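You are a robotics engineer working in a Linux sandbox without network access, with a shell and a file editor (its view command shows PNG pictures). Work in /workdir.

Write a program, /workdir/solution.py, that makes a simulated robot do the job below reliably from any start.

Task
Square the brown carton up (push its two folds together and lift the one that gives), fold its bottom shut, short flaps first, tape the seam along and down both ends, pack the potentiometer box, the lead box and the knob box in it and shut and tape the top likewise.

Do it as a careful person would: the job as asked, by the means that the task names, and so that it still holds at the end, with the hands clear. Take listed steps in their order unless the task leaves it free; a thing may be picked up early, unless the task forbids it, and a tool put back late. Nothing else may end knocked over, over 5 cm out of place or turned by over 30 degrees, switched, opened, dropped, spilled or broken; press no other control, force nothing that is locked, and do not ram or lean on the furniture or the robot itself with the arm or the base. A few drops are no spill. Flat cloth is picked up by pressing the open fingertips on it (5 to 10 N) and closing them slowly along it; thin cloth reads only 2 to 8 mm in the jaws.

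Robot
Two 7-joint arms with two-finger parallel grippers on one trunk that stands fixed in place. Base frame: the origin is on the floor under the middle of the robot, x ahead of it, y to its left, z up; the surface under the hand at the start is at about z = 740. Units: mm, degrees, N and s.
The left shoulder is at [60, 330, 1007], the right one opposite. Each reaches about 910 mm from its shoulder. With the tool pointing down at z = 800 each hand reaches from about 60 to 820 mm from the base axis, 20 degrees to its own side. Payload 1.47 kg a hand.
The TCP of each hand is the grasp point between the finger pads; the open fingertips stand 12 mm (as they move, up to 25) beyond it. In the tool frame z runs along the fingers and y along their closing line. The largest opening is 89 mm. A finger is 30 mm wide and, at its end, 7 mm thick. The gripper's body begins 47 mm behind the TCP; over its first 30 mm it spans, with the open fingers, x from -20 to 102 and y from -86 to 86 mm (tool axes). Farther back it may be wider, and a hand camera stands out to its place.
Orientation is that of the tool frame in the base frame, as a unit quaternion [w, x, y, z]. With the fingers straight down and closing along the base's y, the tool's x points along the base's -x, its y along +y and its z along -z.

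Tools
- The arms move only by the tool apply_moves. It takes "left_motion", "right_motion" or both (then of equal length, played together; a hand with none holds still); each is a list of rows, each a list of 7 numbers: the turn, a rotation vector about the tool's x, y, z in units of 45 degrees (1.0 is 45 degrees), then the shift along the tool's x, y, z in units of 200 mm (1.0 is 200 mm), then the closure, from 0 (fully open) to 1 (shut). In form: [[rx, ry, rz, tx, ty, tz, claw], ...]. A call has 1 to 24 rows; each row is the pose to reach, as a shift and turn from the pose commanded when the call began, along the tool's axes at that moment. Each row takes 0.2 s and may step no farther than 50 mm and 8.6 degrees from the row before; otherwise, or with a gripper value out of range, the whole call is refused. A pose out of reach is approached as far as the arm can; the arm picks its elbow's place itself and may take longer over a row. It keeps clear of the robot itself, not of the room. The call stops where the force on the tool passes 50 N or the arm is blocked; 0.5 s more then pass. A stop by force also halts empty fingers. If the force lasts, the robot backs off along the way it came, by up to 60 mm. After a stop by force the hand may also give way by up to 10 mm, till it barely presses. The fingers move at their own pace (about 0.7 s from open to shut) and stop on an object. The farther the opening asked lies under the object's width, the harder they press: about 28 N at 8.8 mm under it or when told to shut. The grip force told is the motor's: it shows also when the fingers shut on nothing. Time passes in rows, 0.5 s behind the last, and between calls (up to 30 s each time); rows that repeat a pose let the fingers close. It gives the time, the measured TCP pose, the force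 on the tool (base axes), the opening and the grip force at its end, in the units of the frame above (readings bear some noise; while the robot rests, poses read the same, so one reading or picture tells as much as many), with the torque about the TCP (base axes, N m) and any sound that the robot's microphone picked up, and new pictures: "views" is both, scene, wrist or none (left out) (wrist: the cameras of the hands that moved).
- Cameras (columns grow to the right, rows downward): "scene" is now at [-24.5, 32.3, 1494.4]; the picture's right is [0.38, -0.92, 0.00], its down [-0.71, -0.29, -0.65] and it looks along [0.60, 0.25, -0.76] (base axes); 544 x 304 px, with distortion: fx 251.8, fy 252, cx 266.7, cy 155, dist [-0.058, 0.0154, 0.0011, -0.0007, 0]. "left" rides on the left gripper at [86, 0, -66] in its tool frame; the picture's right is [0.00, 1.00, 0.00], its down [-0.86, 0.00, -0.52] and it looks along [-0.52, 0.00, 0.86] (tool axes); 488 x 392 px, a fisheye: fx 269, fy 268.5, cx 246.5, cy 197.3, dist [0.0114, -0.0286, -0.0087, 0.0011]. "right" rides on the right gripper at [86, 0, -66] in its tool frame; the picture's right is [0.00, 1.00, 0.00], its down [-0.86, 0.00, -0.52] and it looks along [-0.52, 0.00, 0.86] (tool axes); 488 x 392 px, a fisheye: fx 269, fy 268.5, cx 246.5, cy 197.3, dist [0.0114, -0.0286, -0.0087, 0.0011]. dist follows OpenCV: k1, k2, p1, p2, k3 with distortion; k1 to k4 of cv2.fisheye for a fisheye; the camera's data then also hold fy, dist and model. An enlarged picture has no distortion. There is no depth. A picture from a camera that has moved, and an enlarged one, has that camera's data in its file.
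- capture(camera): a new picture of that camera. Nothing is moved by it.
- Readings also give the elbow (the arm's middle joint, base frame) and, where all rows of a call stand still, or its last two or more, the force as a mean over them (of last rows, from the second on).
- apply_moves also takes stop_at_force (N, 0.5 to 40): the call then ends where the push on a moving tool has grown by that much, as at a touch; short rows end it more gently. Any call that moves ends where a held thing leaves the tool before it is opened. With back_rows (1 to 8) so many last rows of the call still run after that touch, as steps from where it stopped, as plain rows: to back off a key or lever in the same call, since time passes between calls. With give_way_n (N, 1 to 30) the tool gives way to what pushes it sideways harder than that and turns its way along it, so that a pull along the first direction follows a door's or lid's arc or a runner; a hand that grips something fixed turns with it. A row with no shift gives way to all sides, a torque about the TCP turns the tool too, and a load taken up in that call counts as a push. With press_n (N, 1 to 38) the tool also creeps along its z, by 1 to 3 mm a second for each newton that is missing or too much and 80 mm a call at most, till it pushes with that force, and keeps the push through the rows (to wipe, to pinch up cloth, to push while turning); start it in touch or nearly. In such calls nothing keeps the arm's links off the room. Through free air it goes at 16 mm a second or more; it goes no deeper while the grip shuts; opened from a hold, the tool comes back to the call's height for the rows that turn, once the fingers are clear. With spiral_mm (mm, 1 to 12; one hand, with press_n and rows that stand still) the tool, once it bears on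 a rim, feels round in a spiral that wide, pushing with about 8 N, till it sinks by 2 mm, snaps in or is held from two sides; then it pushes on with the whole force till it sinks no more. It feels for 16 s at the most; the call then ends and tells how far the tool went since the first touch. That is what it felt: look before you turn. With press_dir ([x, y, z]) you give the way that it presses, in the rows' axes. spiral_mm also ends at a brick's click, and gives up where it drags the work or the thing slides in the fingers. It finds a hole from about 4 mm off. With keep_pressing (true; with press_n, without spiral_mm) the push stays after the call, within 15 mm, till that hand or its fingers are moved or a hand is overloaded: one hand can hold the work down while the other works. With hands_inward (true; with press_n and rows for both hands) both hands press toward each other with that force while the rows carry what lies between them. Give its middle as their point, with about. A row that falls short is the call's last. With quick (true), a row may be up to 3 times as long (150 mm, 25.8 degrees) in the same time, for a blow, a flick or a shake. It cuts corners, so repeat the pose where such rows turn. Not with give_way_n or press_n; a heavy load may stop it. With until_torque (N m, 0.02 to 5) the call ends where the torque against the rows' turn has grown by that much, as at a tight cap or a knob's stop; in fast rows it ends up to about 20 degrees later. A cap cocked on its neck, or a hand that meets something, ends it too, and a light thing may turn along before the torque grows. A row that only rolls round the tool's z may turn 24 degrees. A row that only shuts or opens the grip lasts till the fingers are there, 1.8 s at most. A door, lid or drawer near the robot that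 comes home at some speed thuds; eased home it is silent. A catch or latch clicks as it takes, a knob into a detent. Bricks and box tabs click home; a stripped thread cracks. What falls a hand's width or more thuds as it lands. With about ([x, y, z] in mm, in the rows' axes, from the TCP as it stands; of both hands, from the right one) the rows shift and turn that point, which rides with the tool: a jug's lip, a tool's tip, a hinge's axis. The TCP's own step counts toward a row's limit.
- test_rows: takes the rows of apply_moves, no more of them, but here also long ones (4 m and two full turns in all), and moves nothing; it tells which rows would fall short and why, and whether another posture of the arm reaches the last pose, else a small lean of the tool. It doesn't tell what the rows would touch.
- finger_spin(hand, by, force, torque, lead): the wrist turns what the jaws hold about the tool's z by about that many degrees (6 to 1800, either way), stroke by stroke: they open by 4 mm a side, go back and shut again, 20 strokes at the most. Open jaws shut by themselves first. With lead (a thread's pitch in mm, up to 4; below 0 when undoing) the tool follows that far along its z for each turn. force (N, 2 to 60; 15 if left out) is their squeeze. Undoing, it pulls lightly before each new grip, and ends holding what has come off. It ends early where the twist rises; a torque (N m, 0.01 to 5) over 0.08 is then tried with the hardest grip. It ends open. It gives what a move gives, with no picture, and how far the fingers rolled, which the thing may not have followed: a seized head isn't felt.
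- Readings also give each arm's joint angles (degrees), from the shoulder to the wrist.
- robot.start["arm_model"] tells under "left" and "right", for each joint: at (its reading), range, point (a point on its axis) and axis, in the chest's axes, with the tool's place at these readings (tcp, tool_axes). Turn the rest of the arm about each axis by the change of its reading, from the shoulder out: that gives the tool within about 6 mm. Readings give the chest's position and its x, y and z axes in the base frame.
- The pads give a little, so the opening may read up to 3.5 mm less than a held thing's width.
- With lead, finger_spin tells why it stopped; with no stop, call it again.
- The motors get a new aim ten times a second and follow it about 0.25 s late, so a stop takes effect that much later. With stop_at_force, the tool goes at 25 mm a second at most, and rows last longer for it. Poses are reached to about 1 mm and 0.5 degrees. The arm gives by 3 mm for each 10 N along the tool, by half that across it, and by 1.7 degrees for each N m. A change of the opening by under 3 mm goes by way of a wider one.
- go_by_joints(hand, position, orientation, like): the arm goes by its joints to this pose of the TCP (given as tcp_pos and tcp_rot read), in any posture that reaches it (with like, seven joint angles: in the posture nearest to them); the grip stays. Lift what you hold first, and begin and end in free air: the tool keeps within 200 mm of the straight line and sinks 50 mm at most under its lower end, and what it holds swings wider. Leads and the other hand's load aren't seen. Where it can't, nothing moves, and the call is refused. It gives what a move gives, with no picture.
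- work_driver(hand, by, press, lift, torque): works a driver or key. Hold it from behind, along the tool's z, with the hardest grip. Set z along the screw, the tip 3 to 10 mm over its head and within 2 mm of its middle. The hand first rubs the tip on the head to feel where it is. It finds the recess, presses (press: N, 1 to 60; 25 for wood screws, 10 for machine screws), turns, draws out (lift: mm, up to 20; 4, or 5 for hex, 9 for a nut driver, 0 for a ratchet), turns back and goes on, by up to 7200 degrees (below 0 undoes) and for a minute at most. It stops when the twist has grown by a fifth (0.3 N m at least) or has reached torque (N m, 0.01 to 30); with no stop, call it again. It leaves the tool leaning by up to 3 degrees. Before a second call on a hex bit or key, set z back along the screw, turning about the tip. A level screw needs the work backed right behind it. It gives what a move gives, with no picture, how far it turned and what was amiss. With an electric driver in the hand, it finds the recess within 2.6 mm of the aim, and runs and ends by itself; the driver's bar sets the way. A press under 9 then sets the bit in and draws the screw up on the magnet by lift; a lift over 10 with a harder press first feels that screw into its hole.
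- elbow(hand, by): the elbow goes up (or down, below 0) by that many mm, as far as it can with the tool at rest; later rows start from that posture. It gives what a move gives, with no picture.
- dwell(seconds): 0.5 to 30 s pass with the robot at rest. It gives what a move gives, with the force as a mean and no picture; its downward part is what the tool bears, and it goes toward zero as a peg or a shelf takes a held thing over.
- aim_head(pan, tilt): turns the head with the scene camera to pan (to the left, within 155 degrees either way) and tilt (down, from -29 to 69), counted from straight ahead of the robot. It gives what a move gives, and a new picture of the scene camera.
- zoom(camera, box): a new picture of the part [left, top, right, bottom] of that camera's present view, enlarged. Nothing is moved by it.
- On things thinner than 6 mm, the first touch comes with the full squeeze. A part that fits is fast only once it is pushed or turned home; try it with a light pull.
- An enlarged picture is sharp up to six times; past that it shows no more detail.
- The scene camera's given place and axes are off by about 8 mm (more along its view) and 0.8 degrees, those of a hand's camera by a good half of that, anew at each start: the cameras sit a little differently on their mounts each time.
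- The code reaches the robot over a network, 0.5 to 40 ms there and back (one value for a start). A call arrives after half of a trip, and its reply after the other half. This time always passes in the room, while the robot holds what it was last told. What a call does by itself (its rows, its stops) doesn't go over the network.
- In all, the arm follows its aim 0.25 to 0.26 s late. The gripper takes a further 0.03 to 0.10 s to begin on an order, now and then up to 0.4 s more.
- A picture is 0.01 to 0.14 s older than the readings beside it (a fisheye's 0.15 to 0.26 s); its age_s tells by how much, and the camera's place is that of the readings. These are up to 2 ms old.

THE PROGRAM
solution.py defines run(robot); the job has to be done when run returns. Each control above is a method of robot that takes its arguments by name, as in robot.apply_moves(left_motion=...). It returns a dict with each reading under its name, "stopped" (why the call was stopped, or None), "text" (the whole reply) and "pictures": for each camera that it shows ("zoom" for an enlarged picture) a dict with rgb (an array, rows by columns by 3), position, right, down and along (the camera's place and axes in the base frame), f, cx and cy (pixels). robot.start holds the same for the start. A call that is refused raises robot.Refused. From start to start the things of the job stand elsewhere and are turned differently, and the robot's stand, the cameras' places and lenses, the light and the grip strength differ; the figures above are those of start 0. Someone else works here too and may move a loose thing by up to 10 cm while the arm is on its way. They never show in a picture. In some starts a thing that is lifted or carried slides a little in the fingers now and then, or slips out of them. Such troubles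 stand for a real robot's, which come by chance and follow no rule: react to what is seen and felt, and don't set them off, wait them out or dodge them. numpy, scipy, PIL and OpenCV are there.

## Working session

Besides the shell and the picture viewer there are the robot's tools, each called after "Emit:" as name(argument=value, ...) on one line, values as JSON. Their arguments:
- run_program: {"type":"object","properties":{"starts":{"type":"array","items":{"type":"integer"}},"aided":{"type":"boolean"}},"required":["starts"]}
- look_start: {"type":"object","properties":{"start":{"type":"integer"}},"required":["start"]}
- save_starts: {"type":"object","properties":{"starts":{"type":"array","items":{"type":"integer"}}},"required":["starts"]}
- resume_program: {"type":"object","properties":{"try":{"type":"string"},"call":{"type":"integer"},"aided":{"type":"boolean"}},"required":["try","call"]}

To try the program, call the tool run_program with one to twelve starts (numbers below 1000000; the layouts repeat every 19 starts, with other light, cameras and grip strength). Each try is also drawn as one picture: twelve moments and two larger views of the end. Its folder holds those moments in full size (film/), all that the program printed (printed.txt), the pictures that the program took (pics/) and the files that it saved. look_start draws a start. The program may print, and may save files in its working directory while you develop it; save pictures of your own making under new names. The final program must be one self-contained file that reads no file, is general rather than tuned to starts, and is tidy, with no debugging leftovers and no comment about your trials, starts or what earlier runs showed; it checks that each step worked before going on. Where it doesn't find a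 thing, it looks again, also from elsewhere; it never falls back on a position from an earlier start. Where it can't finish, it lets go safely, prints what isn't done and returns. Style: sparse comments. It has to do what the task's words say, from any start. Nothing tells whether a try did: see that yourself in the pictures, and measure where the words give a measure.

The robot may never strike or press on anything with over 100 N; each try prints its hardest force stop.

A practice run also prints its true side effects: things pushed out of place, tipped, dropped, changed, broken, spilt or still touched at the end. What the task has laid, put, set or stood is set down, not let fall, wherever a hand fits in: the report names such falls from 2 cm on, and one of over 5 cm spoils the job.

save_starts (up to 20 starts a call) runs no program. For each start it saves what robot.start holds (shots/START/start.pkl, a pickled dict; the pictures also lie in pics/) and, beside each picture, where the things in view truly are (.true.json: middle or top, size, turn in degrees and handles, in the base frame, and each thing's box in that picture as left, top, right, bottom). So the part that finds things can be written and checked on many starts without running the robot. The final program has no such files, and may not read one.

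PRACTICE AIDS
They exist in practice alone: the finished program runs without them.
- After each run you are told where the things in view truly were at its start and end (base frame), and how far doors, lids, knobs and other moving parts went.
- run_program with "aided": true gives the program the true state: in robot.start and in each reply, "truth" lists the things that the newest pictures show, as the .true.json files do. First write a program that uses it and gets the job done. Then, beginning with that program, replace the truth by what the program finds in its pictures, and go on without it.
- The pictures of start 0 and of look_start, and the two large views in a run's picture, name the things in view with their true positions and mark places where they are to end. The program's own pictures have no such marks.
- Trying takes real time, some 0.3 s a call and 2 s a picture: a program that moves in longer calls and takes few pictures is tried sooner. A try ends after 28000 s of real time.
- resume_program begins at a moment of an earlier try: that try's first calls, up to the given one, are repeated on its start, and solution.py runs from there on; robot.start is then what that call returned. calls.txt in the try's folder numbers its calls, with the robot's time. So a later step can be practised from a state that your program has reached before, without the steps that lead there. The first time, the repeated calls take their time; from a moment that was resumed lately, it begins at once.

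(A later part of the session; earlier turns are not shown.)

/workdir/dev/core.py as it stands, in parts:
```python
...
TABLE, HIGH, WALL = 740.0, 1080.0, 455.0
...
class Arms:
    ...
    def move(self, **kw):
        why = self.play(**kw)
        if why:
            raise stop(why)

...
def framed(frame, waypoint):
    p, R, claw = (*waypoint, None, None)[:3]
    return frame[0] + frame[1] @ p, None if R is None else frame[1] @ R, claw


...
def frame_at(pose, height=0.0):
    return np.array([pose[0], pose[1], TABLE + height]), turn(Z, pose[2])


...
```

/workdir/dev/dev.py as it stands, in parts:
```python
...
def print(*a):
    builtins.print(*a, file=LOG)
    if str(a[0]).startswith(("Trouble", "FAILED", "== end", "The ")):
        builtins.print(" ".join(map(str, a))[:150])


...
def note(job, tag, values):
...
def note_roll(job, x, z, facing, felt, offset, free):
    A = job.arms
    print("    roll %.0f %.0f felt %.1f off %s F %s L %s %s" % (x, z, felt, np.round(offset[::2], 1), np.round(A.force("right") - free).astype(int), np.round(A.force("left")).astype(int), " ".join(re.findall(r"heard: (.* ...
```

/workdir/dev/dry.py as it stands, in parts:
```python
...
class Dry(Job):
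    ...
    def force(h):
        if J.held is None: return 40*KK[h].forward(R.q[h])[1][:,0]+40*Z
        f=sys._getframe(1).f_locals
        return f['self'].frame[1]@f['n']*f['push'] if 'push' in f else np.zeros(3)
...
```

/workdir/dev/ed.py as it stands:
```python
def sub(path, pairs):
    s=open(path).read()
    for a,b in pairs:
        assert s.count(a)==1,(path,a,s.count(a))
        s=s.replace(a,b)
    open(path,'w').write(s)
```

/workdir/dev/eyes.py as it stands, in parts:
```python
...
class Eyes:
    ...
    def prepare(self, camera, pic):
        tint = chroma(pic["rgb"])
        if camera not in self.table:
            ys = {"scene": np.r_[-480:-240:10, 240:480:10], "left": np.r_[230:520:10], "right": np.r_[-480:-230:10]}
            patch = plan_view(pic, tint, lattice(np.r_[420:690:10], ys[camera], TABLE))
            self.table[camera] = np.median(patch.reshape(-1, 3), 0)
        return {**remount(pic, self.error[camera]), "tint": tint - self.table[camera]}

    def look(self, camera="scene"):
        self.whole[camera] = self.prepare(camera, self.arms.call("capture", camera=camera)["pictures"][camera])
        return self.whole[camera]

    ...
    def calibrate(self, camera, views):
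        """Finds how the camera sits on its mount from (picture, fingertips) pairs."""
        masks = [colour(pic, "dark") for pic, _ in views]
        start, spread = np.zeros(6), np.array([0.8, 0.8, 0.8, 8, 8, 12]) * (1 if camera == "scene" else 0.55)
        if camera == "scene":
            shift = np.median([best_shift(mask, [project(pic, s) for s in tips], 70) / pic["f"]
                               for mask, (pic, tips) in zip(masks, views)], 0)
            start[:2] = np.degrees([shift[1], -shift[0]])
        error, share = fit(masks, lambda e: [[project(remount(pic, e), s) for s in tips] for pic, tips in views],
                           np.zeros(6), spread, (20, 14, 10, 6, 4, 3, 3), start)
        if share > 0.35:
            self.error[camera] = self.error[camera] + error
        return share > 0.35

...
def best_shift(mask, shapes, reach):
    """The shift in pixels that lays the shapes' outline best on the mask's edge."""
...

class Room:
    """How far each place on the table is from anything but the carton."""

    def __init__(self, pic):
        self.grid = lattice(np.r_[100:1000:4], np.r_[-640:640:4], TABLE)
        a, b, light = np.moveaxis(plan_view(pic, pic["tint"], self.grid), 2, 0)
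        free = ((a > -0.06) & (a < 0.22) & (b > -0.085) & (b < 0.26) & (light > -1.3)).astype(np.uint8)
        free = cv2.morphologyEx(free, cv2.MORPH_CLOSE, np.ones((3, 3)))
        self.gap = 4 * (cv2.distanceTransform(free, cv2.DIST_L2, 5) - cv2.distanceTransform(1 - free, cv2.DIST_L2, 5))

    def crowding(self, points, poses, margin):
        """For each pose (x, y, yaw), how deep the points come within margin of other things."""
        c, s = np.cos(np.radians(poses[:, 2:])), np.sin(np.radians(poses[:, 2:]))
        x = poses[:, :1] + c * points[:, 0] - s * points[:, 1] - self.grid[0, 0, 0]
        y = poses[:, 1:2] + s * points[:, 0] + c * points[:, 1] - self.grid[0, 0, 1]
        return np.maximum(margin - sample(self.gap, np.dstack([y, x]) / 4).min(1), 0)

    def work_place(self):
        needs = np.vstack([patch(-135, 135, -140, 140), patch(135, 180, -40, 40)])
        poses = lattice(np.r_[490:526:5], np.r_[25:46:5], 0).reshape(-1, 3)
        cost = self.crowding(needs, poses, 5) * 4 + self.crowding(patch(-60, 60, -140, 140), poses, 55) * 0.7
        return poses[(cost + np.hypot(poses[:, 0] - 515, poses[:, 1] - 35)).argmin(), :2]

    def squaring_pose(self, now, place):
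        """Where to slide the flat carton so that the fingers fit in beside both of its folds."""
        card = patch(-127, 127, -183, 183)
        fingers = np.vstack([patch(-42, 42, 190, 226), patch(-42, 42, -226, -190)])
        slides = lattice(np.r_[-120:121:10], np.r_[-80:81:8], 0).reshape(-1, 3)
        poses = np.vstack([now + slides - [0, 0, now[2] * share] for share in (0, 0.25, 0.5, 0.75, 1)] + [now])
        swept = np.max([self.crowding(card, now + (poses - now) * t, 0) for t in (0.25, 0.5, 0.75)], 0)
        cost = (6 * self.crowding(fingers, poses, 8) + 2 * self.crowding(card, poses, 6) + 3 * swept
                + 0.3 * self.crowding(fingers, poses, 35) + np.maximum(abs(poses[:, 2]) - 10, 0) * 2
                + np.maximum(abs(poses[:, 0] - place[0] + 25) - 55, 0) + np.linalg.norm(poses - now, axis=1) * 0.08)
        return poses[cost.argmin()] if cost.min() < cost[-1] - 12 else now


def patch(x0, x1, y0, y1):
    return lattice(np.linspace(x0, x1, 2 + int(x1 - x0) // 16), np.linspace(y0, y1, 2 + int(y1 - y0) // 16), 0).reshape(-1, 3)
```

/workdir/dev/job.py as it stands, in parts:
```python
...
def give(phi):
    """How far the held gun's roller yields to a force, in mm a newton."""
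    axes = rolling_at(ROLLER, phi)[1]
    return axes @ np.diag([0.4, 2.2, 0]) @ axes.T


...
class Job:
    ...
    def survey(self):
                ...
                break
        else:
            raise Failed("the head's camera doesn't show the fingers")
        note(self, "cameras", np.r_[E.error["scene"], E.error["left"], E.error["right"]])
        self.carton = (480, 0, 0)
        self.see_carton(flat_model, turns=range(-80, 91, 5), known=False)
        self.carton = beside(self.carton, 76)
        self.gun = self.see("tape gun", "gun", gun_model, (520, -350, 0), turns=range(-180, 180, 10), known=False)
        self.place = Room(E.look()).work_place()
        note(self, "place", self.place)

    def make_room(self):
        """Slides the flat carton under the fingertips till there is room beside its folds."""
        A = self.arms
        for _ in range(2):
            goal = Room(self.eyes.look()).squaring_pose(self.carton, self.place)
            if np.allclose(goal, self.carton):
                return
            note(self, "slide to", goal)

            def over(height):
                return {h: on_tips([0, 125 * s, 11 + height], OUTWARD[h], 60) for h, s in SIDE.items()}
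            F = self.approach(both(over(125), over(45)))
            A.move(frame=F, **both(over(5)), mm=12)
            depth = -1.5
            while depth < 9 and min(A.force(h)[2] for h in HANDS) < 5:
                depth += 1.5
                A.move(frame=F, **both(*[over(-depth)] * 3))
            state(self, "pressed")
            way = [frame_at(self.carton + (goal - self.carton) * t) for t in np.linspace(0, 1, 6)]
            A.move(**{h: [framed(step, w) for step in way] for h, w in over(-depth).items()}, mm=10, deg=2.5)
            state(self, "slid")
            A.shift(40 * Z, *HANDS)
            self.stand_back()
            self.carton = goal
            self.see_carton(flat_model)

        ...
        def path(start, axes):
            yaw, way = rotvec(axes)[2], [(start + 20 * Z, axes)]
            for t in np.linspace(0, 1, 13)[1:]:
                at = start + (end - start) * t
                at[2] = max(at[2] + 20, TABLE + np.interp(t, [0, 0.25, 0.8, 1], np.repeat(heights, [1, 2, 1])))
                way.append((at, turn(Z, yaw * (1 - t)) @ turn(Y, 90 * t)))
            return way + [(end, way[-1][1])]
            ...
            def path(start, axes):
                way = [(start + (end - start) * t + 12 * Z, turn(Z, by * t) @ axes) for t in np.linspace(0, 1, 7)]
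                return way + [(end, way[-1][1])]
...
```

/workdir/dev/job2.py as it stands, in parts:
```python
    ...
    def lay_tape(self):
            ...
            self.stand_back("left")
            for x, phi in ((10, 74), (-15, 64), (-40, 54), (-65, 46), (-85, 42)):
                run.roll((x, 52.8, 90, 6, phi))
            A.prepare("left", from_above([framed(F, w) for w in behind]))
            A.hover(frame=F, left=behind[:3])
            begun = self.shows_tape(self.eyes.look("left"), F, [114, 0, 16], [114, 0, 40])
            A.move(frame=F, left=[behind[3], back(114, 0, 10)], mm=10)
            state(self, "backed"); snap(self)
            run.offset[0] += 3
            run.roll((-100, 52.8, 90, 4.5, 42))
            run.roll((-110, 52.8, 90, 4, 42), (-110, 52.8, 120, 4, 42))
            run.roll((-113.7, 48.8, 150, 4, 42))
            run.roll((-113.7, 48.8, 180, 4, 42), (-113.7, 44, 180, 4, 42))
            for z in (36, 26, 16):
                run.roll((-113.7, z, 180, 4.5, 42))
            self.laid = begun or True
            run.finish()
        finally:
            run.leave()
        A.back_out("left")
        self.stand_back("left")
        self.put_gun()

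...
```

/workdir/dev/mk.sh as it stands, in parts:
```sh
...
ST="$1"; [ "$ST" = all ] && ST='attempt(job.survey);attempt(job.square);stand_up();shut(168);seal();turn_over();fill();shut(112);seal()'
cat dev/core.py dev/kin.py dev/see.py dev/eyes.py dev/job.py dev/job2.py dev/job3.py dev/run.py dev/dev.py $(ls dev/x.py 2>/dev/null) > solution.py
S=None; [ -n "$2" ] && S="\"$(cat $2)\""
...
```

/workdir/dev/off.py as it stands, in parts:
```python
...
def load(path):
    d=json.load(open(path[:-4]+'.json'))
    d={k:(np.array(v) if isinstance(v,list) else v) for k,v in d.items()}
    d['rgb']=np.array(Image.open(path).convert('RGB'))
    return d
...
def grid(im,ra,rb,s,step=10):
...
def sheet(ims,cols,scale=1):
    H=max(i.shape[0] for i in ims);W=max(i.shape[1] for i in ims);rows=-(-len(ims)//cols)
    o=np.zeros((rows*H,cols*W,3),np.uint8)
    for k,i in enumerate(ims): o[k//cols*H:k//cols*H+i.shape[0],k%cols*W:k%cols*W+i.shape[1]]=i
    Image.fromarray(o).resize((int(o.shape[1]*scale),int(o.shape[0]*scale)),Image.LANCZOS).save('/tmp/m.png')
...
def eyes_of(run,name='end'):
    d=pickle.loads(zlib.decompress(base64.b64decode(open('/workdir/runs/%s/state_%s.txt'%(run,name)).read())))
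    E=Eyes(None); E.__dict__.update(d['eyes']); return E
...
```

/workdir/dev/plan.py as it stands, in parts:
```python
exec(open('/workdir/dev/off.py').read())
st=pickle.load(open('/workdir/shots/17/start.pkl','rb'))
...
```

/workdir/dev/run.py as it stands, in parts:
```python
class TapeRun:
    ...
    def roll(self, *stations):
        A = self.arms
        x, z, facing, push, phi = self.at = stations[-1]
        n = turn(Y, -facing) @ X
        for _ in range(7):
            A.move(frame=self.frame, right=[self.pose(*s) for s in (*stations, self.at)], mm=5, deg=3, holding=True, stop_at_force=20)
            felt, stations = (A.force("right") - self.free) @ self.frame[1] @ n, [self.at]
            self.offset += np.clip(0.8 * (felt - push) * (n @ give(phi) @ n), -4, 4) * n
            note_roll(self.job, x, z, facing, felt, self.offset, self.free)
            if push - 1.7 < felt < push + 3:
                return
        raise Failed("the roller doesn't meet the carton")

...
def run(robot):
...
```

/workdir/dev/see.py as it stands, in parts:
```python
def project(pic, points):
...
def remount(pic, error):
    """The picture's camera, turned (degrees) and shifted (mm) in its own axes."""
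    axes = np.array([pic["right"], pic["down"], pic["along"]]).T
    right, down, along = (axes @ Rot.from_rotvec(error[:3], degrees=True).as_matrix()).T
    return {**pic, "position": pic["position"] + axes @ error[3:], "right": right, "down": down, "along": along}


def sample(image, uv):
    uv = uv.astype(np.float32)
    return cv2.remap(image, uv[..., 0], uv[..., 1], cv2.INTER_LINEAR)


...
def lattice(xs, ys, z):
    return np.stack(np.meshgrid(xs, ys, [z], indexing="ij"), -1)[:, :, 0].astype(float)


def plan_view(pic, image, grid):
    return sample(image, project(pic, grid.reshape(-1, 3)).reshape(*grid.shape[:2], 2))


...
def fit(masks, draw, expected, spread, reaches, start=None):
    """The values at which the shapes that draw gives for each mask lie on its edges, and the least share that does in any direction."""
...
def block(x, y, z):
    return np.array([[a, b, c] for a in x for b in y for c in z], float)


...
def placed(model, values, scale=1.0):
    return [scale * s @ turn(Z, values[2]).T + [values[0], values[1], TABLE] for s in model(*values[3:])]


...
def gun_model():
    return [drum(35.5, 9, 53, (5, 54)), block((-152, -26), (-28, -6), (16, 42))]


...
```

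```bash
cd /workdir
cat dev/off.py dev/dry.py dev/ed.py; ls runs | tail -20; ls runs/058_start9 | head -30; grep -n "slide\|place\|tape gun\|^carton\|Trouble" runs/058_start9/log.txt | head -20
```

```text
exec(open('/workdir/dev/core.py').read()); exec(open('/workdir/dev/kin.py').read()); exec(open('/workdir/dev/see.py').read()); exec(open('/workdir/dev/eyes.py').read()); exec(open('/workdir/dev/dbg.py').read())
import json,glob,pickle
from PIL import Image
def load(path):
    d=json.load(open(path[:-4]+'.json'))
    d={k:(np.array(v) if isinstance(v,list) else v) for k,v in d.items()}
    d['rgb']=np.array(Image.open(path).convert('RGB'))
    return d
def ortho(pic,o,a,b,ra,rb,s):
    us=np.arange(ra[0],ra[1],1/s); vs=np.arange(rb[1],rb[0],-1/s)
    P=o+us[None,:,None]*a+vs[:,None,None]*b
    uv=project(pic,P.reshape(-1,3)).reshape(len(vs),len(us),2).astype(np.float32)
    im=cv2.remap(pic['rgb'],uv[...,0],uv[...,1],cv2.INTER_CUBIC)
    return im
def grid(im,ra,rb,s,step=10):
    im=im.copy(); g=im.copy()
    for u in range(int(np.ceil(ra[0]/step))*step,int(ra[1]),step):
        x=int((u-ra[0])*s); cv2.line(g,(x,0),(x,im.shape[0]),(0,255,255),1)
        if u%(2*step)==0: cv2.putText(im,str(u),(x,12),0,0.4,(0,0,255),1);cv2.putText(g,str(u),(x,12),0,0.4,(0,0,255),1)
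    for v in range(int(np.ceil(rb[0]/step))*step,int(rb[1]),step):
        y=int((rb[1]-v)*s); cv2.line(g,(0,y),(im.shape[1],y),(0,255,255),1)
        if v%(2*step)==0: cv2.putText(im,str(v),(0,y),0,0.4,(0,0,255),1);cv2.putText(g,str(v),(0,y),0,0.4,(0,0,255),1)
    return cv2.addWeighted(im,0.75,g,0.25,0)
def ray(pic,u,v):
    return unit(pic['along']+pic['right']*(u-pic['cx'])/pic['f']+pic['down']*(v-pic['cy'])/pic['f'])
def tri(obs):
    Am=np.zeros((3,3));bb=np.zeros(3)
    for pic,u,v in obs:
        d=ray(pic,u,v);M=np.eye(3)-np.outer(d,d);Am+=M;bb+=M@pic['position']
    return np.linalg.solve(Am,bb)

def overlay(pic,solids,im=None,col=(0,255,0)):
    im=(pic['rgb'] if im is None else im).copy()
    sh=[project(pic,s) for s in solids]; i,j,t,n=outline(sh); c=np.vstack(sh)
    for p in (1-t)*c[i]+t*c[j]:
        if inside(pic,p): im[int(round(p[1])),int(round(p[0]))]=col
    return im
def grey(m): return np.dstack([(m*255).astype(np.uint8)]*3)
def sheet(ims,cols,scale=1):
    H=max(i.shape[0] for i in ims);W=max(i.shape[1] for i in ims);rows=-(-len(ims)//cols)
    o=np.zeros((rows*H,cols*W,3),np.uint8)
    for k,i in enumerate(ims): o[k//cols*H:k//cols*H+i.shape[0],k%cols*W:k%cols*W+i.shape[1]]=i
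    Image.fromarray(o).resize((int(o.shape[1]*scale),int(o.shape[0]*scale)),Image.LANCZOS).save('/tmp/m.png')
import base64,zlib
def eyes_of(run,name='end'):
    d=pickle.loads(zlib.decompress(base64.b64decode(open('/workdir/runs/%s/state_%s.txt'%(run,name)).read())))
    E=Eyes(None); E.__dict__.update(d['eyes']); return E
def shot(run,n,E,camera='scene'):
    f=[f for f in sorted(glob.glob('/workdir/runs/%s/pics/%03d_*.png'%(run,n)))][0]
    return E.prepare(camera,load(f))
import sys,pickle,glob,json
src=''.join(open('/workdir/dev/%s.py'%n).read() for n in ('core','kin','see','eyes','job','job2','job3','run'))
exec(src)
np.set_printoptions(precision=0,suppress=True,linewidth=170)
st=pickle.load(open('/workdir/shots/%s/start.pkl'%(sys.argv[1] if len(sys.argv)>1 else 17),'rb'))
KK={h:Chain(st,h) for h in HANDS}
def links(h,q):
    p,R,pts,ax=KK[h].forward(q); top=p-247*R[:,2]
    return [(pts[0],pts[2],62),(pts[2],pts[3],58),(pts[3],pts[4],58),(pts[4],top,52),(top,p-100*R[:,2],42),(p-60*R[:,2],p+10*R[:,2],18),(p+R@[92,0,-83],p+R@[40,0,-150],20),(p+R@[0,-55,-60],p+R@[0,55,-60],18),(p+R@[-42,0,-90],p+R@[-42,0,-110],13)]
def segd(a,b,c,d):
    t=np.linspace(0,1,7)[:,None]
    return np.linalg.norm((a+(b-a)*t)[:,None]-(c+(d-c)*t)[None],axis=2).min()
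VERBOSE=len(sys.argv)>3
class Fake:
    Refused=RuntimeError
    def __init__(s):
        s.q={h:np.array(st[h+'_joint angles'],float) for h in HANDS}; s.w={h:89. for h in HANDS}; s.t=0; s.calls=0; s.reset(); s.start={**st,**s.reply()}; s.thing=22
    def reset(s): s.stat=dict(wall=0,lim={h:99 for h in HANDS},miss=0,gap=999,mast=999,low=9999,step=0,sink=9999,j4=0)
    def reply(s):
        r=dict(clock=s.t,stopped=None,text='heard: rip snap',pictures={}); s.calls+=1
        for h in HANDS:
            p,R,_,_=KK[h].forward(s.q[h])
            r.update({h+'_tcp_pos':p,h+'_tcp_rot':to_quat(R),h+'_width':s.w[h],h+'_joint angles':s.q[h].copy(),h+'_wrist_force':np.array([0,30.*SIDE[h],10])})
        return r
    def check(s,hs,jump=False):
        S=s.stat
        for h in hs:
            q=s.q[h];K=KK[h];p,R,pts,ax=K.forward(q)
            if h=='left': S['wall']=max(S['wall'],pts[3,1]+100*abs(ax[3,1])+55,pts[4,1]+80,(HAND@R.T+p)[:,1].max())
            m=np.minimum(q-K.lo,K.hi-q)
            if m.min()<S['lim'][h]%100: S['lim'][h]=int(m.min())+100*(m.argmin()+1)
            S['mast']=min(S['mast'],*[np.hypot(*(pts[3]+(pts[4]-pts[3])*t)[:2]) for t in (0,.3,.6,1)])
            S['j4']=max(S['j4'],q[3]); S['low']=min(S['low'],pts[4,2],pts[3,2])
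            if jump: S['sink']=min(S['sink'],p[2])
        S['gap']=min(S['gap'],*[segd(a,b,c,d)-r-t for a,b,r in links('left',s.q['left'])[2:] for c,d,t in links('right',s.q['right'])[2:]]) if np.linalg.norm(KK['left'].forward(s.q['left'])[0]-KK['right'].forward(s.q['right'])[0])<420 else S['gap']
    def apply_moves(s,**kw):
        hs=[h for h in HANDS if h+'_motion' in kw]; P={h:KK[h].forward(s.q[h])[:2] for h in hs}
        n=len(kw[hs[0]+'_motion']); assert n<=24
        for i in range(n):
            for h in hs:
                r=np.array(kw[h+'_motion'][i]); p=P[h][0]+P[h][1]@r[3:6]*200; R=P[h][1]@Rot.from_rotvec(r[:3]*45,degrees=True).as_matrix()
                prev=np.array(kw[h+'_motion'][i-1]) if i else np.zeros(7)
                assert np.linalg.norm(r[3:6]-prev[3:6])*200<=50 and np.linalg.norm(rotvec(Rot.from_rotvec(prev[:3]*45,degrees=True).as_matrix().T@Rot.from_rotvec(r[:3]*45,degrees=True).as_matrix()))<=8.6
                q,m=KK[h].inverse(p,R,s.q[h],8); s.stat['step']=max(s.stat['step'],np.abs(q-s.q[h]).max()); s.q[h]=q; s.stat['miss']=max(s.stat['miss'],m)
                s.w[h]=max(89*(1-r[6]),{'left':51,'right':22}[h])
            if i%2==0 or i==n-1: s.check(hs)
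        s.t+=0.2*n+0.5; s.flag('rows',hs)
        return s.reply()
    def go_by_joints(s,hand,position,orientation,like):
        q,m=KK[hand].inverse(np.array(position),from_quat(orientation),like); s.stat['miss']=max(s.stat['miss'],m); q0=s.q[hand]
        for t in np.linspace(0,1,13): s.q[hand]=q0+(q-q0)*t; s.check([hand],True)
        s.t+=3; s.flag('jump from %s'%q0,[hand])
        return s.reply()
    def flag(s,tag,hs):
        S=s.stat; now=dict(wall=S['wall']>468 and round(S['wall']),miss=S['miss']>3 and round(S['miss']),gap=S['gap']<15 and round(S['gap']),mast=S['mast']<135 and round(S['mast']),step=S['step']>30 and round(S['step']))
        new={k:v for k,v in now.items() if v and v!=S.get('_'+k)}
        for k,v in new.items(): S['_'+k]=v
        if new and VERBOSE:
            import traceback
            print('     ',new,tag,[f.name for f in traceback.extract_stack() if f.filename=='<string>' and f.name not in ('call','play','move','hover','jump','jump_upright','prepare')][-2:],*['%s %s %s'%(h[0],KK[h].forward(s.q[h])[0],s.q[h]) for h in hs])
    def dwell(s,seconds): s.t+=seconds; return s.reply()
    def aim_head(s,**k): return s.reply()
def note(*a): pass
state=snap=note_tape=note_grip=note_roll=where=peep=note
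class Dry(Job):
    def see(self,what,hue,model,guess,spread=(),**kw):
        return np.r_[self.things.get(what,guess),40][:len(guess)]
    def unmoved(self,*a): return True
    def save(self,n): pass
    def check_grip(self): pass
    def attempt(self,step,*a,tries=3): return step(*a)
    def shows_inside(self,hue):
        self.seen=not getattr(self,'seen',True); return self.seen
    def tape(self): self.lay_tape()
    def shows_tape(self,*a): return True
    def see_gun(self): return self.things.get('tape gun',self.gun),False
_plan=Chain.plan
def plan2(self,poses,wrist=80):
    c,q=_plan(self,poses,wrist)
    if VERBOSE and c>70:
        import traceback
        print('   cost %.0f'%c,'lr'[self.side<0],q,[f.name for f in traceback.extract_stack() if f.filename=='<string>'][-6:-2])
        if len(sys.argv)>4:
          for first in range(20 if self.side>0 else -40,161,20):
            s,m=self.posture(*poses[0][:2],first,wrist); q=s; out=[]
            for p,R,_ in poses:
                q,m=self.inverse(p,R,q,4); _,_,P,ax=self.forward(q)
                out.append([max(P[3,1]+100*abs(ax[3,1])+55,P[4,1]+80),-min(np.hypot(*(P[3]+(P[4]-P[3])*t)[:2]) for t in (0,.3,.6,1)),-P[3,2],-np.minimum(q-self.lo,self.hi-q).min(),-abs(q[5]),m])
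            print('        ',s,'wall,mast,elbow z,lim,j6,miss',np.abs(np.max(out,0)),q)
    return c,q
Chain.plan=plan2
def make(place,things={}):
    R=Fake(); J=Dry(R); J.eyes.look=lambda *a:0; J.things=dict(things); J.place=np.array(place,float); J.gun=np.array([520,-330,10.]); J.shape=[]; J.things.update({'potentiometer box':[280,212,80],'lead box':[473,255,47],'knob box':[639,287,66]}) if 'lead box' not in J.things else 0
    def force(h):
        if J.held is None: return 40*KK[h].forward(R.q[h])[1][:,0]+40*Z
        f=sys._getframe(1).f_locals
        return f['self'].frame[1]@f['n']*f['push'] if 'push' in f else np.zeros(3)
    J.arms.force=force
    return R,J
def stage(R,tag,f):
    R.reset(); t=R.t; c=R.calls
    try: f(); e=''
    except Failed as x: e=str(x)
    S=R.stat; print('%-12s j4 %3.0f'%(tag,S['j4']),file=sys.stderr) if S['j4']>166 else 0; print('%-12s wall %3.0f lim %s %s miss %3.0f gap %3.0f mast %3.0f low %4.0f sink %4.0f step %2.0f  %3.0fs %d calls %s'%(tag,S['wall'],S['lim']['left'],S['lim']['right'],S['miss'],S['gap'],S['mast'],S['low'],S['sink'],S['step'],R.t-t,R.calls-c,e))
def begin(J):
    A=J.arms
    A.jump_upright("right", READY["right"], OUTWARD["right"], 15)
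    for first in (-45,135): A.jump_upright("left", np.array([420, 90, 1150.0]), OUTWARD["left"], first)
    J.stand_back()
def whole(place,flat=None):
    R,J=make(place); print('place',place)
    stage(R,'begin',lambda:begin(J))
    J.carton=np.array(flat or [place[0]-50,50,0.])
    stage(R,'pop',lambda:(J.pop_open(),J.stand_back()))
    stage(R,'overfold',lambda:(J.overfold(25,20),J.stand_back()))
    stage(R,'stand',J.stand_up)
    stage(R,'shut',lambda:J.shut(168))
    stage(R,'tape',J.seal)
    stage(R,'turn',J.turn_over)
    stage(R,'fill',J.fill)
    stage(R,'shut',lambda:J.shut(112))
    stage(R,'tape',J.seal)
if __name__=='__main__':
    for pl in eval(sys.argv[2]): whole(pl)
def sub(path, pairs):
    s=open(path).read()
    for a,b in pairs:
        assert s.count(a)==1,(path,a,s.count(a))
        s=s.replace(a,b)
    open(path,'w').write(s)
047_start3
048_start3
049_start3
050_start3
051_start3
052_start3
053_start3
054_start3
055_start3
056_start3
057_start1
057_start4
058_start0
058_start10
058_start12
058_start13
058_start2
058_start6
058_start7
058_start9
calls.txt
film
film.png
fit_025.png
fit_027.png
fit_029.png
fit_030.png
fit_035.png
fit_046.png
fit_051.png
fit_060.png
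fit_062.png
fit_063.png
fit_068.png
fit_079.png
fit_084.png
fit_094.png
fit_098.png
fit_109.png
fit_113.png
fit_126.png
fit_127.png
fit_131.png
fit_143.png
fit_147.png
fit_158.png
fit_162.png
fit_173.png
fit_174.png
fit_178.png
3:carton [598.8, -75.3, 3.5] [0.76]
4:tape gun [592.0, -335.3, 24.4] [0.83]
5:place [520.0, 25.0] [0.83]
7:carton [594.2, -0.2, 2.6, 1.6] [0.96]
8:carton [598.5, -75.3, 3.4] [0.87]
9:slide to [498.5, -99.3, 2.5] [0.87]
13:carton [508.3, -96.3, 2.7] [0.64]
15:Trouble: a move was stopped: stopped in row 5 (right hand): the force on the tool changed by as much as was asked; the commanded pose now lies on the row's line, as far along as the tool got
19:carton [501.4, -21.7, 2.9, 1.7] [0.86]
20:carton [508.2, -96.5, 2.8] [0.64]
21:slide to [518.2, -96.5, 2.8] [0.64]
25:carton [514.9, -96.9, 3.8] [0.81]
26:slide to [524.9, -96.9, 0.9] [0.81]
30:carton [524.7, -97.1, 1.3] [0.82]
35:carton [515.5, -23.7, -0.1, 21.9] true [515. -93. 772.] front [515. -23.] yaw -90.0 bw=158 [0.90]
40:carton [516.3, -90.3, 0.3, 91.3] true [515.5 -89.  818.5] front [516. -91.] yaw -90.0 btf=0 bw=89 rw=91 [0.88]
42:carton [516.2, -90.4, 0.4] true [515.5 -89.  818.5] front [516. -91.] yaw -90.0 btf=0 bw=89 rw=91 [0.89]
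47:carton [480.4, 18.8, -90.2, 0.5, -0.5, -0.2, 0.6, 0.0] true [478.   18.5 866. ] front [401.  18.] yaw -90.0 bw=90 fbf=0 lw=90 rw=90 [0.92]
52:carton [492.7, 11.8, -43.9, 0.5, -0.9, 0.9, 0.9, -0.8] true [489.5  11.5 866. ] front [437. -44.] yaw -44.0 bw=90 fbf=0 lw=90 rw=90 [0.80]
57:carton [521.1, 24.9, 0.2, -0.0, -1.4, -0.4, -0.1, 0.4] true [519.  25. 866.] front [519. -52.] yaw 0.0 bw=90 fbf=0 lw=90 [0.84]
```

```bash
cd /workdir; python3 - <<'E'
import sys; sys.path.insert(0,'dev')
from ed import sub
sub('dev/run.py',[('''            felt, stations = (A.force("right") - self.free) @ self.frame[1] @ n, [self.at]
            self.offset += np.clip(0.8 * (felt - push) * (n @ give(phi) @ n), -4, 4) * n
            note_roll(self.job, x, z, facing, felt, self.offset, self.free)
            if push - 1.7 < felt < push + 3:
                return
''','''            force, stations = (A.force("right") - self.free) @ self.frame[1], [self.at]
            felt = force @ n
            note_roll(self.job, x, z, facing, felt, self.offset, self.free)
            # a push from below means that the roller is still on top of the edge
            if facing > 90 and force[2] > 2.5 and facing - math.degrees(math.atan2(force[2], force[0])) > 22:
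                self.offset[0] -= 3
                continue
            self.offset += np.clip(0.8 * (felt - push) * (n @ give(phi) @ n), -4, 4) * n
            if push - 1.7 < felt < push + 3:
                return
''')])
sub('dev/job2.py',[('run.offset[0] += 3','run.offset[0] = min(run.offset[0] + 2, 1)'),('begun or True','begun')])
E
grep -h "roll -11[03]\|roll -114\|roll -100" runs/058_start0/log.txt runs/058_start6/log.txt | cut -c1-100 | head -50; ls runs/058_start9/pics | head -40 | tr '\n' ' '
```

```text
    roll -100 53 felt 4.4 off [-1.2  0.9] F [0 0 4] L [2 1 1] rip
    roll -110 53 felt 3.2 off [-1.   0.5] F [-1 -1  3] L [ 2  0 -1] 
    roll -114 49 felt 3.0 off [-0.7  0.3] F [-3  0  0] L [2 0 0] 
    roll -114 44 felt 3.6 off [-0.3  0.3] F [-4 -1  0] L [2 0 0] 
    roll -114 36 felt 3.6 off [0.5 0.3] F [-4  0  0] L [ 4 -1  0] 
    roll -114 26 felt 5.9 off [-0.8  0.3] F [-6 -1  0] L [ 5  1 -1] rip
    roll -114 16 felt 3.2 off [0.4 0.3] F [-3  1  0] L [3 0 0] 
    roll -114 6 felt 4.7 off [0.2 0.3] F [-5  0  0] L [ 5 -1  0] rip
    roll -100 53 felt 4.1 off [ 3.1 -1.4] F [1 0 4] L [ 3 -1  1] rip
    roll -110 53 felt 1.5 off [ 3.7 -2.4] F [0 0 2] L [ 3 -1  2] 
    roll -110 53 felt 5.0 off [ 3.5 -2. ] F [-1  1  5] L [ 4 -1  1] 
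    roll -114 49 felt 2.7 off [ 3.9 -2.3] F [ 1 -1  8] L [ 3 -1  0] 
    roll -114 44 felt 1.7 off [ 6.1 -2.3] F [-2 -1 14] L [ 2 -1  2] 
    roll -114 44 felt 2.4 off [ 7.6 -2.3] F [-2  0 16] L [3 0 1] 
    roll -114 36 felt 0.7 off [11.3 -2.3] F [-1 -1 16] L [ 3 -2  0] 
    roll -114 36 felt 1.9 off [13.8 -2.3] F [-2  0 17] L [ 3 -1  1] 
    roll -114 36 felt 1.5 off [16.7 -2.3] F [-2 -1 16] L [ 3 -1  1] 
    roll -114 36 felt 1.6 off [19.5 -2.3] F [-2  0 16] L [ 3 -1  0] rip
    roll -114 36 felt 1.4 off [22.5 -2.3] F [-1 -1 16] L [ 2 -1  1] 
    roll -114 36 felt 0.8 off [26.  -2.3] F [-1 -1 16] L [ 3 -2  1] 
    roll -114 36 felt 1.1 off [29.3 -2.3] F [-1  0 15] L [ 4 -1  0] 
    roll -100 53 felt 3.2 off [ 1.8 -0.6] F [ 1 -1  3] L [2 0 0] 
    roll -110 53 felt 3.8 off [ 1.8 -0.7] F [-1 -1  4] L [2 0 0] 
    roll -114 49 felt 2.9 off [ 2.2 -0.9] F [-2 -2  2] L [2 0 0] 
    roll -114 44 felt 2.5 off [ 3.6 -0.9] F [-2  0 -1] L [3 0 1] rip
    roll -114 36 felt 3.2 off [ 4.9 -0.9] F [-3 -1  1] L [2 0 0] 
    roll -114 26 felt 3.9 off [ 5.4 -0.9] F [-4 -1  0] L [ 2 -1  0] rip
    roll -114 16 felt 3.9 off [ 6.  -0.9] F [-4 -1  1] L [ 3 -1  0] 
    roll -114 6 felt 4.5 off [ 6.  -0.9] F [-4  0 -1] L [4 0 0] rip
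    roll -100 53 felt 2.8 off [-2.3 -1.3] F [1 1 3] L [0 0 1] rip
    roll -110 53 felt 0.5 off [-1.5 -2.7] F [0 0 1] L [0 0 0] 
    roll -110 53 felt -0.1 off [-0.6 -4.3] F [-1  1 -1] L [ 0  1 -1] 
    roll -110 53 felt 3.5 off [-0.5 -4.5] F [-2  0  3] L [0 0 1] 
    roll -114 49 felt -0.4 off [ 0.9 -5.3] F [ 0  1 -1] L [0 0 0] 
    roll -114 49 felt 2.3 off [ 1.5 -5.6] F [-2  1  0] L [1 1 0] 
    roll -114 44 felt 2.7 off [ 2.7 -5.6] F [-3  1  0] L [3 0 0] 
    roll -114 36 felt 3.8 off [ 3.4 -5.6] F [-4  2  0] L [ 3 -1  0] 
    roll -114 26 felt 2.9 off [ 4.9 -5.6] F [-3  1  0] L [ 4  0 -1] 
    roll -114 16 felt 4.6 off [ 4.8 -5.6] F [-5  1  0] L [4 0 0] rip
    roll -114 6 felt 3.9 off [ 5.4 -5.6] F [-4  0  0] L [4 0 1] 
    roll -100 53 felt 4.9 off [1.6 0.1] F [2 0 5] L [ 2 -1  0] rip
    roll -110 53 felt 2.3 off [ 2.  -0.6] F [0 0 2] L [2 0 1] 
    roll -114 49 felt 6.7 off [ 1.1 -0.1] F [-4 -1  7] L [ 3 -1  0] 
    roll -114 44 felt 2.2 off [ 2.8 -0.1] F [-2  0 -2] L [2 0 1] rip
    roll -114 44 felt 2.6 off [ 4.2 -0.1] F [-3  1  0] L [ 2 -1  0] 
    roll -114 36 felt 2.3 off [ 6.3 -0.1] F [-2  1  0] L [ 2 -1  0] 
    roll -114 36 felt 4.9 off [ 5.9 -0.1] F [-5  0  0] L [ 4 -1  0] 
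    roll -114 26 felt 4.1 off [ 6.3 -0.1] F [-4  0 -1] L [ 5 -1 -1] rip
    roll -114 16 felt 4.7 off [ 6.1 -0.1] F [-5  0  0] L [ 5 -1 -1] 
    roll -114 6 felt 3.7 off [ 6.9 -0.1] F [-4  0  0] L [ 4 -1 -1] rip
000_left.json 000_left.png 000_right.json 000_right.png 000_scene.json 000_scene.png 008_scene.json 008_scene.png 009_scene.json 009_scene.png 010_left.json 010_left.png 011_right.json 011_right.png 016_zoom.json 016_zoom.png 017_zoom.json 017_zoom.png 019_zoom.json 019_zoom.png 020_zoom.json 020_zoom.png 023_left.json 023_left.png 024_right.json 024_right.png 028_scene.json 028_scene.png 029_zoom.json 029_zoom.png 030_scene.json 030_scene.png 031_zoom.json 031_zoom.png 032_scene.json 032_scene.png 033_zoom.json 033_zoom.png 034_zoom.json 034_zoom.png 
```

```bash
cd /workdir; python3 - <<'E'
import sys; sys.path.insert(0,'dev')
from ed import sub
sub('dev/eyes.py',[('''        start, spread = np.zeros(6), np.array([0.8, 0.8, 0.8, 8, 8, 12]) * (1 if camera == "scene" else 0.55)
        if camera == "scene":
            shift = np.median([best_shift(mask, [project(pic, s) for s in tips], 70) / pic["f"]
                               for mask, (pic, tips) in zip(masks, views)], 0)
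            start[:2] = np.degrees([shift[1], -shift[0]])
        error, share = fit(masks, lambda e: [[project(remount(pic, e), s) for s in tips] for pic, tips in views],
                           np.zeros(6), spread, (20, 14, 10, 6, 4, 3, 3), start)
''','''        starts, spread = np.zeros((1, 6)), np.array([0.8, 0.8, 0.8, 8, 8, 12]) * (1 if camera == "scene" else 0.55)

        def draw(error):
            return [[project(remount(pic, error), s) for s in tips] for pic, tips in views]
        if camera == "scene":
            starts = np.array([[0, 0, roll, 0, 0, along] for roll in (-1, 1) for along in (-18.0, 0, 18)])
            for start in starts:
                shift = np.median([best_shift(mask, shapes, 70) / pic["f"] for mask, shapes, (pic, _) in zip(masks, draw(start), views)], 0)
                start[:2] = np.degrees([shift[1], -shift[0]])
        error, share = max((fit(masks, draw, np.zeros(6), spread, (20, 14, 10, 6, 4, 3, 3), start) for start in starts), key=lambda f: f[1])
'''),
('''    """How far each place on the table is from anything but the carton."""

    def __init__(self, pic):''','''    """How far each place on the table is from anything but the carton."""

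    def __init__(self, pic, gun):'''),
('''        free = cv2.morphologyEx(free, cv2.MORPH_CLOSE, np.ones((3, 3)))
''','''        free = cv2.morphologyEx(free, cv2.MORPH_CLOSE, np.ones((3, 3)))
        for s in placed(lambda: gun_model() + [block((60, 155), (-64, -15), (0,))], gun):
            cv2.fillConvexPoly(free, cv2.convexHull(np.round((s - self.grid[0, 0])[:, 1::-1] / 4).astype(np.int32)), 0)
'''),
('patch(-42, 42, 190, 226), patch(-42, 42, -226, -190)','patch(-52, 52, 190, 228), patch(-52, 52, -228, -190)'),
])
sub('dev/job.py',[('Room(E.look()).work_place()','Room(E.look(), self.gun).work_place()'),('Room(self.eyes.look()).squaring_pose','Room(self.eyes.look(), self.gun).squaring_pose')])
E
cat > /tmp/c.py <<'E'
exec(open('/workdir/dev/off.py').read())
import time,re
np.set_printoptions(precision=1,suppress=True,linewidth=170)
for run in ['058_start9','058_start0','058_start7','058_start10','058_start12','058_start13','058_start2','058_start6','057_start1','057_start4']:
    log=open('/workdir/runs/%s/log.txt'%run).read() if glob.glob('/workdir/runs/%s/log.txt'%run) else open('/workdir/runs/%s/printed.txt'%run).read()
    E=eyes_of(run,'1_square')
    car=np.array(eval(re.search(r'^carton (\[.*?\])',log,re.M).group(1)))[:3]; gun=np.array(eval(re.search(r'^tape gun (\[.*?\])',log,re.M).group(1)))
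    place=np.array(eval(re.search(r'^place (\[.*?\])',log,re.M).group(1)))
    fs=[f for f in sorted(glob.glob('/workdir/runs/%s/pics/*_scene.png'%run))]
    # first scene picture after the calibration
    zs=sorted(glob.glob('/workdir/runs/%s/pics/*_right.png'%run))
    k=max(int(z.split('/')[-1][:3]) for z in zs if int(z.split('/')[-1][:3])<(110 if '13' in run else 30))
    f=[f for f in fs if int(f.split('/')[-1][:3])>k][0]
    R=Room(E.prepare('scene',load(f)),gun)
    g=R.squaring_pose(car,place)
    fingers=np.vstack([patch(-52, 52, 190, 228), patch(-52, 52, -228, -190)])
    print(run,f[-13:],car,gun,'->',g,'crowd',R.crowding(fingers,np.array([car,g]),30),R.crowding(patch(-127,127,-183,183),np.array([car,g]),30), re.findall(r'slide to (\[.*?\])',log)[:1])
    if run=='058_start9':
        im=plan_view(E.prepare('scene',load(f)),load(f)['rgb'],R.grid).copy(); im[R.gap<=0]//=2
        for pose,col in((car,(0,255,0)),(g,(255,0,255))):
            for p in placed(lambda:[np.vstack([fingers,block((-125,125),(-185,185),(0,))])],pose)[0]: im[int((p[0]-100)/4),int((p[1]+640)/4)]=col
        sheet([im[::-1,::-1]],1,3)
E
python3 /tmp/c.py
```

```text
058_start9 028_scene.png [598.8 -75.3   3.5] [ 592.  -335.3   24.4] -> [498.8 -99.3   2.6] crowd [74.7 23.7] [28.  49.8] ['[498.5, -99.3, 2.5]']
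058_start0 028_scene.png [534.3  25.9  14.3] [ 521.9 -253.    25.6] -> [444.3  57.9   0. ] crowd [61.2  3.5] [15.5  0. ] ['[444.5, 49.9, 0.0]']
058_start7 028_scene.png [434.5  23.7  37.5] [ 566.3 -402.5    0.7] -> [434.5  15.7   9.4] crowd [7.2 0. ] [35.6 12.4] ['[434.4, 16.0, 9.4]']
058_start10 028_scene.png [617.6 -38.5   0.5] [ 646.5 -371.6   10.4] -> [557.6 -78.5   0.1] crowd [39.6  3.5] [11.5 23.8] ['[557.5, -86.4, 0.1]']
058_start12 028_scene.png [570.9  69.   -0.1] [ 537.5 -294.4   36.3] -> [540.9  45.   -0.1] crowd [35.  7.] [0. 0.] ['[541.0, 36.9, -0.1]']
058_start13 108_scene.png [481.9  -9.7 -35.3] [ 431.1 -369.1   22.8] -> [481.9 -25.7  -8.8] crowd [0. 0.] [8.8 0. ] ['[482.0, -17.7, -8.9]']
058_start2 028_scene.png [494.3  76.1   4.4] [ 498.7 -273.6   10. ] -> [494.3  44.1   4.4] crowd [45.7 15.7] [22.2  0. ] ['[494.1, 36.0, 3.3]']
058_start6 028_scene.png [493.5 -63.8  13.8] [ 464.1 -400.2   16.1] -> [493.5 -87.8   0. ] crowd [46.8 18.2] [0. 0.] ['[503.5, -87.8, 6.9]']
057_start1 028_scene.png [519.5 -17.3  -9.8] [ 546.2 -371.3   10.4] -> [489.5 -57.3  -4.9] crowd [36.3  0. ] [0.  6.6] ['[529.3, -49.4, -9.8]']
057_start4 028_scene.png [421.8  77.   -3.9] [ 509.3 -176.8   -1.8] -> [441.8 101.   -3.9] crowd [10.9  9. ] [30.5  4.2] []
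```

View /tmp/m.png

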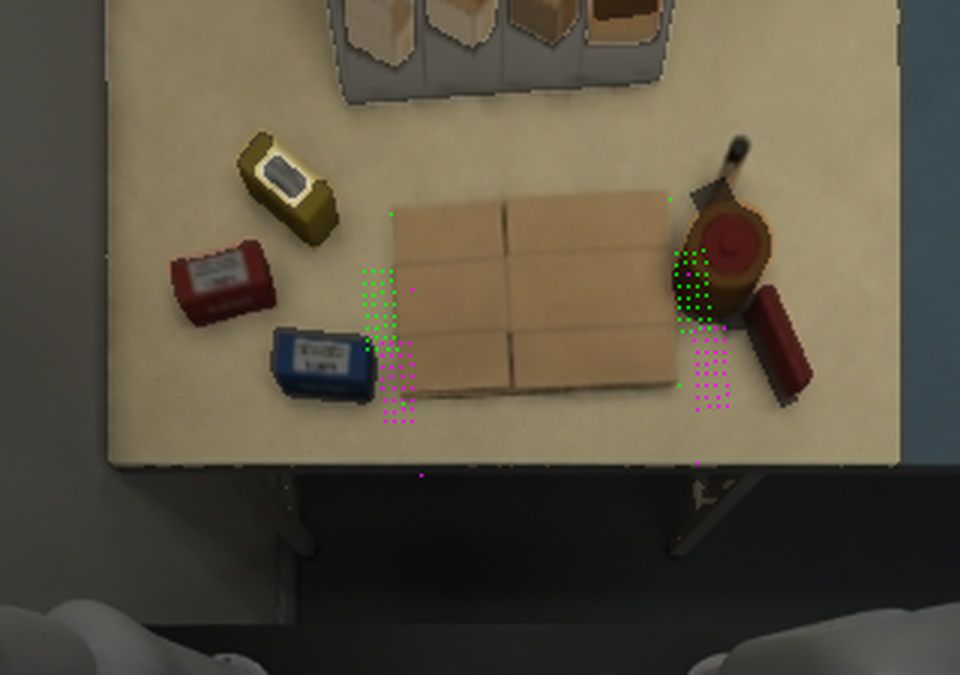

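```bash
cd /workdir; python3 - <<'E'
import sys; sys.path.insert(0,'dev')
from ed import sub
s=open('dev/eyes.py').read()
i=s.index('class Room:'); j=s.index('def patch(')
s=s[:i]+'''class Room:
    """Where the table's front edge is, and how far each place on it is from anything but the carton."""

    def __init__(self, pic, gun):
        self.grid = lattice(np.r_[100:1000:4], np.r_[-640:640:4], TABLE)
        a, b, light = np.moveaxis(plan_view(pic, pic["tint"], self.grid), 2, 0)
        free = ((a > -0.06) & (a < 0.22) & (b > -0.085) & (b < 0.26) & (light > -1.3)).astype(np.uint8)
        free = cv2.morphologyEx(free, cv2.MORPH_CLOSE, np.ones((3, 3)))
        front = int(np.percentile(cv2.morphologyEx(free, cv2.MORPH_OPEN, np.ones((7, 7)))[:, 90:230].argmax(0), 75))
        self.edge, free[:front + 3] = self.grid[front, 0, 0], 1
        for s in placed(lambda: gun_model() + [block((60, 155), (-64, -15), (0,))], gun):
            cv2.fillConvexPoly(free, cv2.convexHull(np.round((s - self.grid[0, 0])[:, 1::-1] / 4).astype(np.int32)), 0)
        self.gap = 4 * (cv2.distanceTransform(free, cv2.DIST_L2, 5) - cv2.distanceTransform(1 - free, cv2.DIST_L2, 5))

    def crowding(self, points, poses, margin):
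        """For each pose (x, y, yaw), how deep the points come within margin of other things."""
        c, s = np.cos(np.radians(poses[:, 2:])), np.sin(np.radians(poses[:, 2:]))
        x = poses[:, :1] + c * points[:, 0] - s * points[:, 1] - self.grid[0, 0, 0]
        y = poses[:, 1:2] + s * points[:, 0] + c * points[:, 1] - self.grid[0, 0, 1]
        return np.maximum(margin - sample(self.gap, np.dstack([y, x]) / 4).min(1), 0)

    def work_place(self):
        needs = np.vstack([patch(-135, 135, -140, 140), patch(135, 180, -40, 40)])
        poses = lattice(np.r_[490:526:5], np.r_[25:46:5], 0).reshape(-1, 3)
        cost = (4 * self.crowding(needs, poses, 5) + 4 * np.maximum(self.edge + 135 - poses[:, 0], 0)
                + 0.7 * self.crowding(patch(-60, 60, -140, 140), poses, 55) + np.hypot(poses[:, 0] - 515, poses[:, 1] - 35))
        return poses[cost.argmin(), :2]

    def squaring_way(self, now, place):
        """The poses to slide the flat carton through, if any, so that the fingers fit in beside both of its folds."""
        card = patch(-127, 127, -183, 183)
        fingers = np.vstack([patch(-52, 52, 190, 228), patch(-52, 52, -228, -190)])
        slides = lattice(np.r_[-160:121:10], np.r_[-80:81:8], 0).reshape(-1, 3)
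        poses = np.vstack([now + slides - [0, 0, now[2] * share] for share in (0, 0.25, 0.5, 0.75, 1)] + [now])
        bends = np.array([now + (poses - now) * share for share in (0.5, X, Y + Z)])
        swept = np.array([np.max([self.crowding(card, p, 0) for p in ((now + bend) / 2, bend, (bend + poses) / 2)], 0) for bend in bends])
        overhang = np.maximum(self.edge + 130 - poses[:, 0], 0)
        cost = (6 * self.crowding(fingers, poses, 8) + 0.3 * self.crowding(fingers, poses, 35) + 4 * self.crowding(card, poses, 4)
                + 4 * swept.min(0) + 0.3 * overhang + 6 * np.maximum(overhang - 70, 0) + 2 * np.maximum(abs(poses[:, 2]) - 10, 0)
                + np.maximum(abs(poses[:, 0] - place[0] + 25) - 55, 0) + 0.08 * np.linalg.norm(poses - now, axis=1))
        k = cost.argmin()
        return [bends[swept[:, k].argmin(), k], poses[k]] if cost[k] < cost[-1] - 12 else []


'''+s[j:]
open('dev/eyes.py','w').write(s)
sub('dev/job.py',[('''            goal = Room(self.eyes.look(), self.gun).squaring_pose(self.carton, self.place)
            if np.allclose(goal, self.carton):
                return
            note(self, "slide to", goal)
''','''            way = Room(self.eyes.look(), self.gun).squaring_way(self.carton, self.place)
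            if not way:
                return
            note(self, "slide to", way)
'''),('''            way = [frame_at(self.carton + (goal - self.carton) * t) for t in np.linspace(0, 1, 6)]
            A.move(**{h: [framed(step, w) for step in way] for h, w in over(-depth).items()}, mm=10, deg=2.5)
''','''            poses = np.vstack([np.linspace(self.carton, way[0], 4), np.linspace(*way, 4)[1:]])
            A.move(**{h: [framed(frame_at(pose), w) for pose in poses] for h, w in over(-depth).items()}, mm=10, deg=2.5)
'''),('self.carton = goal','self.carton = way[-1]')])
s=open('/tmp/c.py').read()
s=s.replace('g=R.squaring_pose(car,place)','t=time.time(); w=R.squaring_way(car,place); g=w[-1] if w else car; print("   edge",R.edge,"bend",w[:1],"place",R.work_place(),place,"%.1fs"%(time.time()-t))')
open('/tmp/c.py','w').write(s)
E
python3 /tmp/c.py
```

```text
   edge 380.0 bend [array([438.8, -75.3,   3.5])] place [520.  25.] [520.  25.] 0.5s
058_start9 028_scene.png [598.8 -75.3   3.5] [ 592.  -335.3   24.4] -> [ 438.8 -107.3    0. ] crowd [74.7 14.5] [28.  24.5] ['[498.5, -99.3, 2.5]']
   edge 280.0 bend [array([489.3,  41.9,   7.2])] place [515.  35.] [515.  35.] 0.4s
058_start0 028_scene.png [534.3  25.9  14.3] [ 521.9 -253.    25.6] -> [444.3  57.9   0. ] crowd [61.2  3.5] [15.5  0. ] ['[444.5, 49.9, 0.0]']
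   edge 228.0 bend [array([434.5,  19.7,  23.4])] place [490.  40.] [490.  40.] 0.4s
058_start7 028_scene.png [434.5  23.7  37.5] [ 566.3 -402.5    0.7] -> [434.5  15.7   9.4] crowd [7.2 0. ] [14.6 12.4] ['[434.4, 16.0, 9.4]']
   edge 428.0 bend [array([582.6, -62.5,   0.3])] place [525.  25.] [525.  25.] 0.4s
058_start10 028_scene.png [617.6 -38.5   0.5] [ 646.5 -371.6   10.4] -> [547.6 -86.5   0.1] crowd [39.6  0. ] [11.5  0. ] ['[557.5, -86.4, 0.1]']
   edge 328.0 bend [array([555.9,  57. ,  -0.1])] place [515.  35.] [515.  35.] 0.4s
058_start12 028_scene.png [570.9  69.   -0.1] [ 537.5 -294.4   36.3] -> [540.9  45.   -0.1] crowd [35.  7.] [0. 0.] ['[541.0, 36.9, -0.1]']
   edge 232.0 bend [array([481.9, -17.7, -22.1])] place [515.  35.] [515.  35.] 0.4s
058_start13 108_scene.png [481.9  -9.7 -35.3] [ 431.1 -369.1   22.8] -> [481.9 -25.7  -8.8] crowd [0. 0.] [8.8 0. ] ['[482.0, -17.7, -8.9]']
   edge 276.0 bend [array([494.3,  60.1,   4.4])] place [515.  35.] [515.  35.] 0.4s
058_start2 028_scene.png [494.3  76.1   4.4] [ 498.7 -273.6   10. ] -> [494.3  44.1   4.4] crowd [45.7 15.7] [22.2  0. ] ['[494.1, 36.0, 3.3]']
   edge 280.0 bend [array([493.5, -75.8,   6.9])] place [515.  25.] [515.  25.] 0.5s
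058_start6 028_scene.png [493.5 -63.8  13.8] [ 464.1 -400.2   16.1] -> [493.5 -87.8   0. ] crowd [46.8 18.2] [0. 0.] ['[503.5, -87.8, 6.9]']
   edge 328.0 bend [array([504.5, -37.3,  -7.4])] place [515.  35.] [515.  35.] 0.3s
057_start1 028_scene.png [519.5 -17.3  -9.8] [ 546.2 -371.3   10.4] -> [489.5 -57.3  -4.9] crowd [36.3  0. ] [0. 0.] ['[529.3, -49.4, -9.8]']
   edge 280.0 bend [array([431.8,  89. ,  -3.9])] place [515.  35.] [515.  35.] 0.4s
057_start4 028_scene.png [421.8  77.   -3.9] [ 509.3 -176.8   -1.8] -> [441.8 101.   -3.9] crowd [10.9  9. ] [30.5  4.2] []
```

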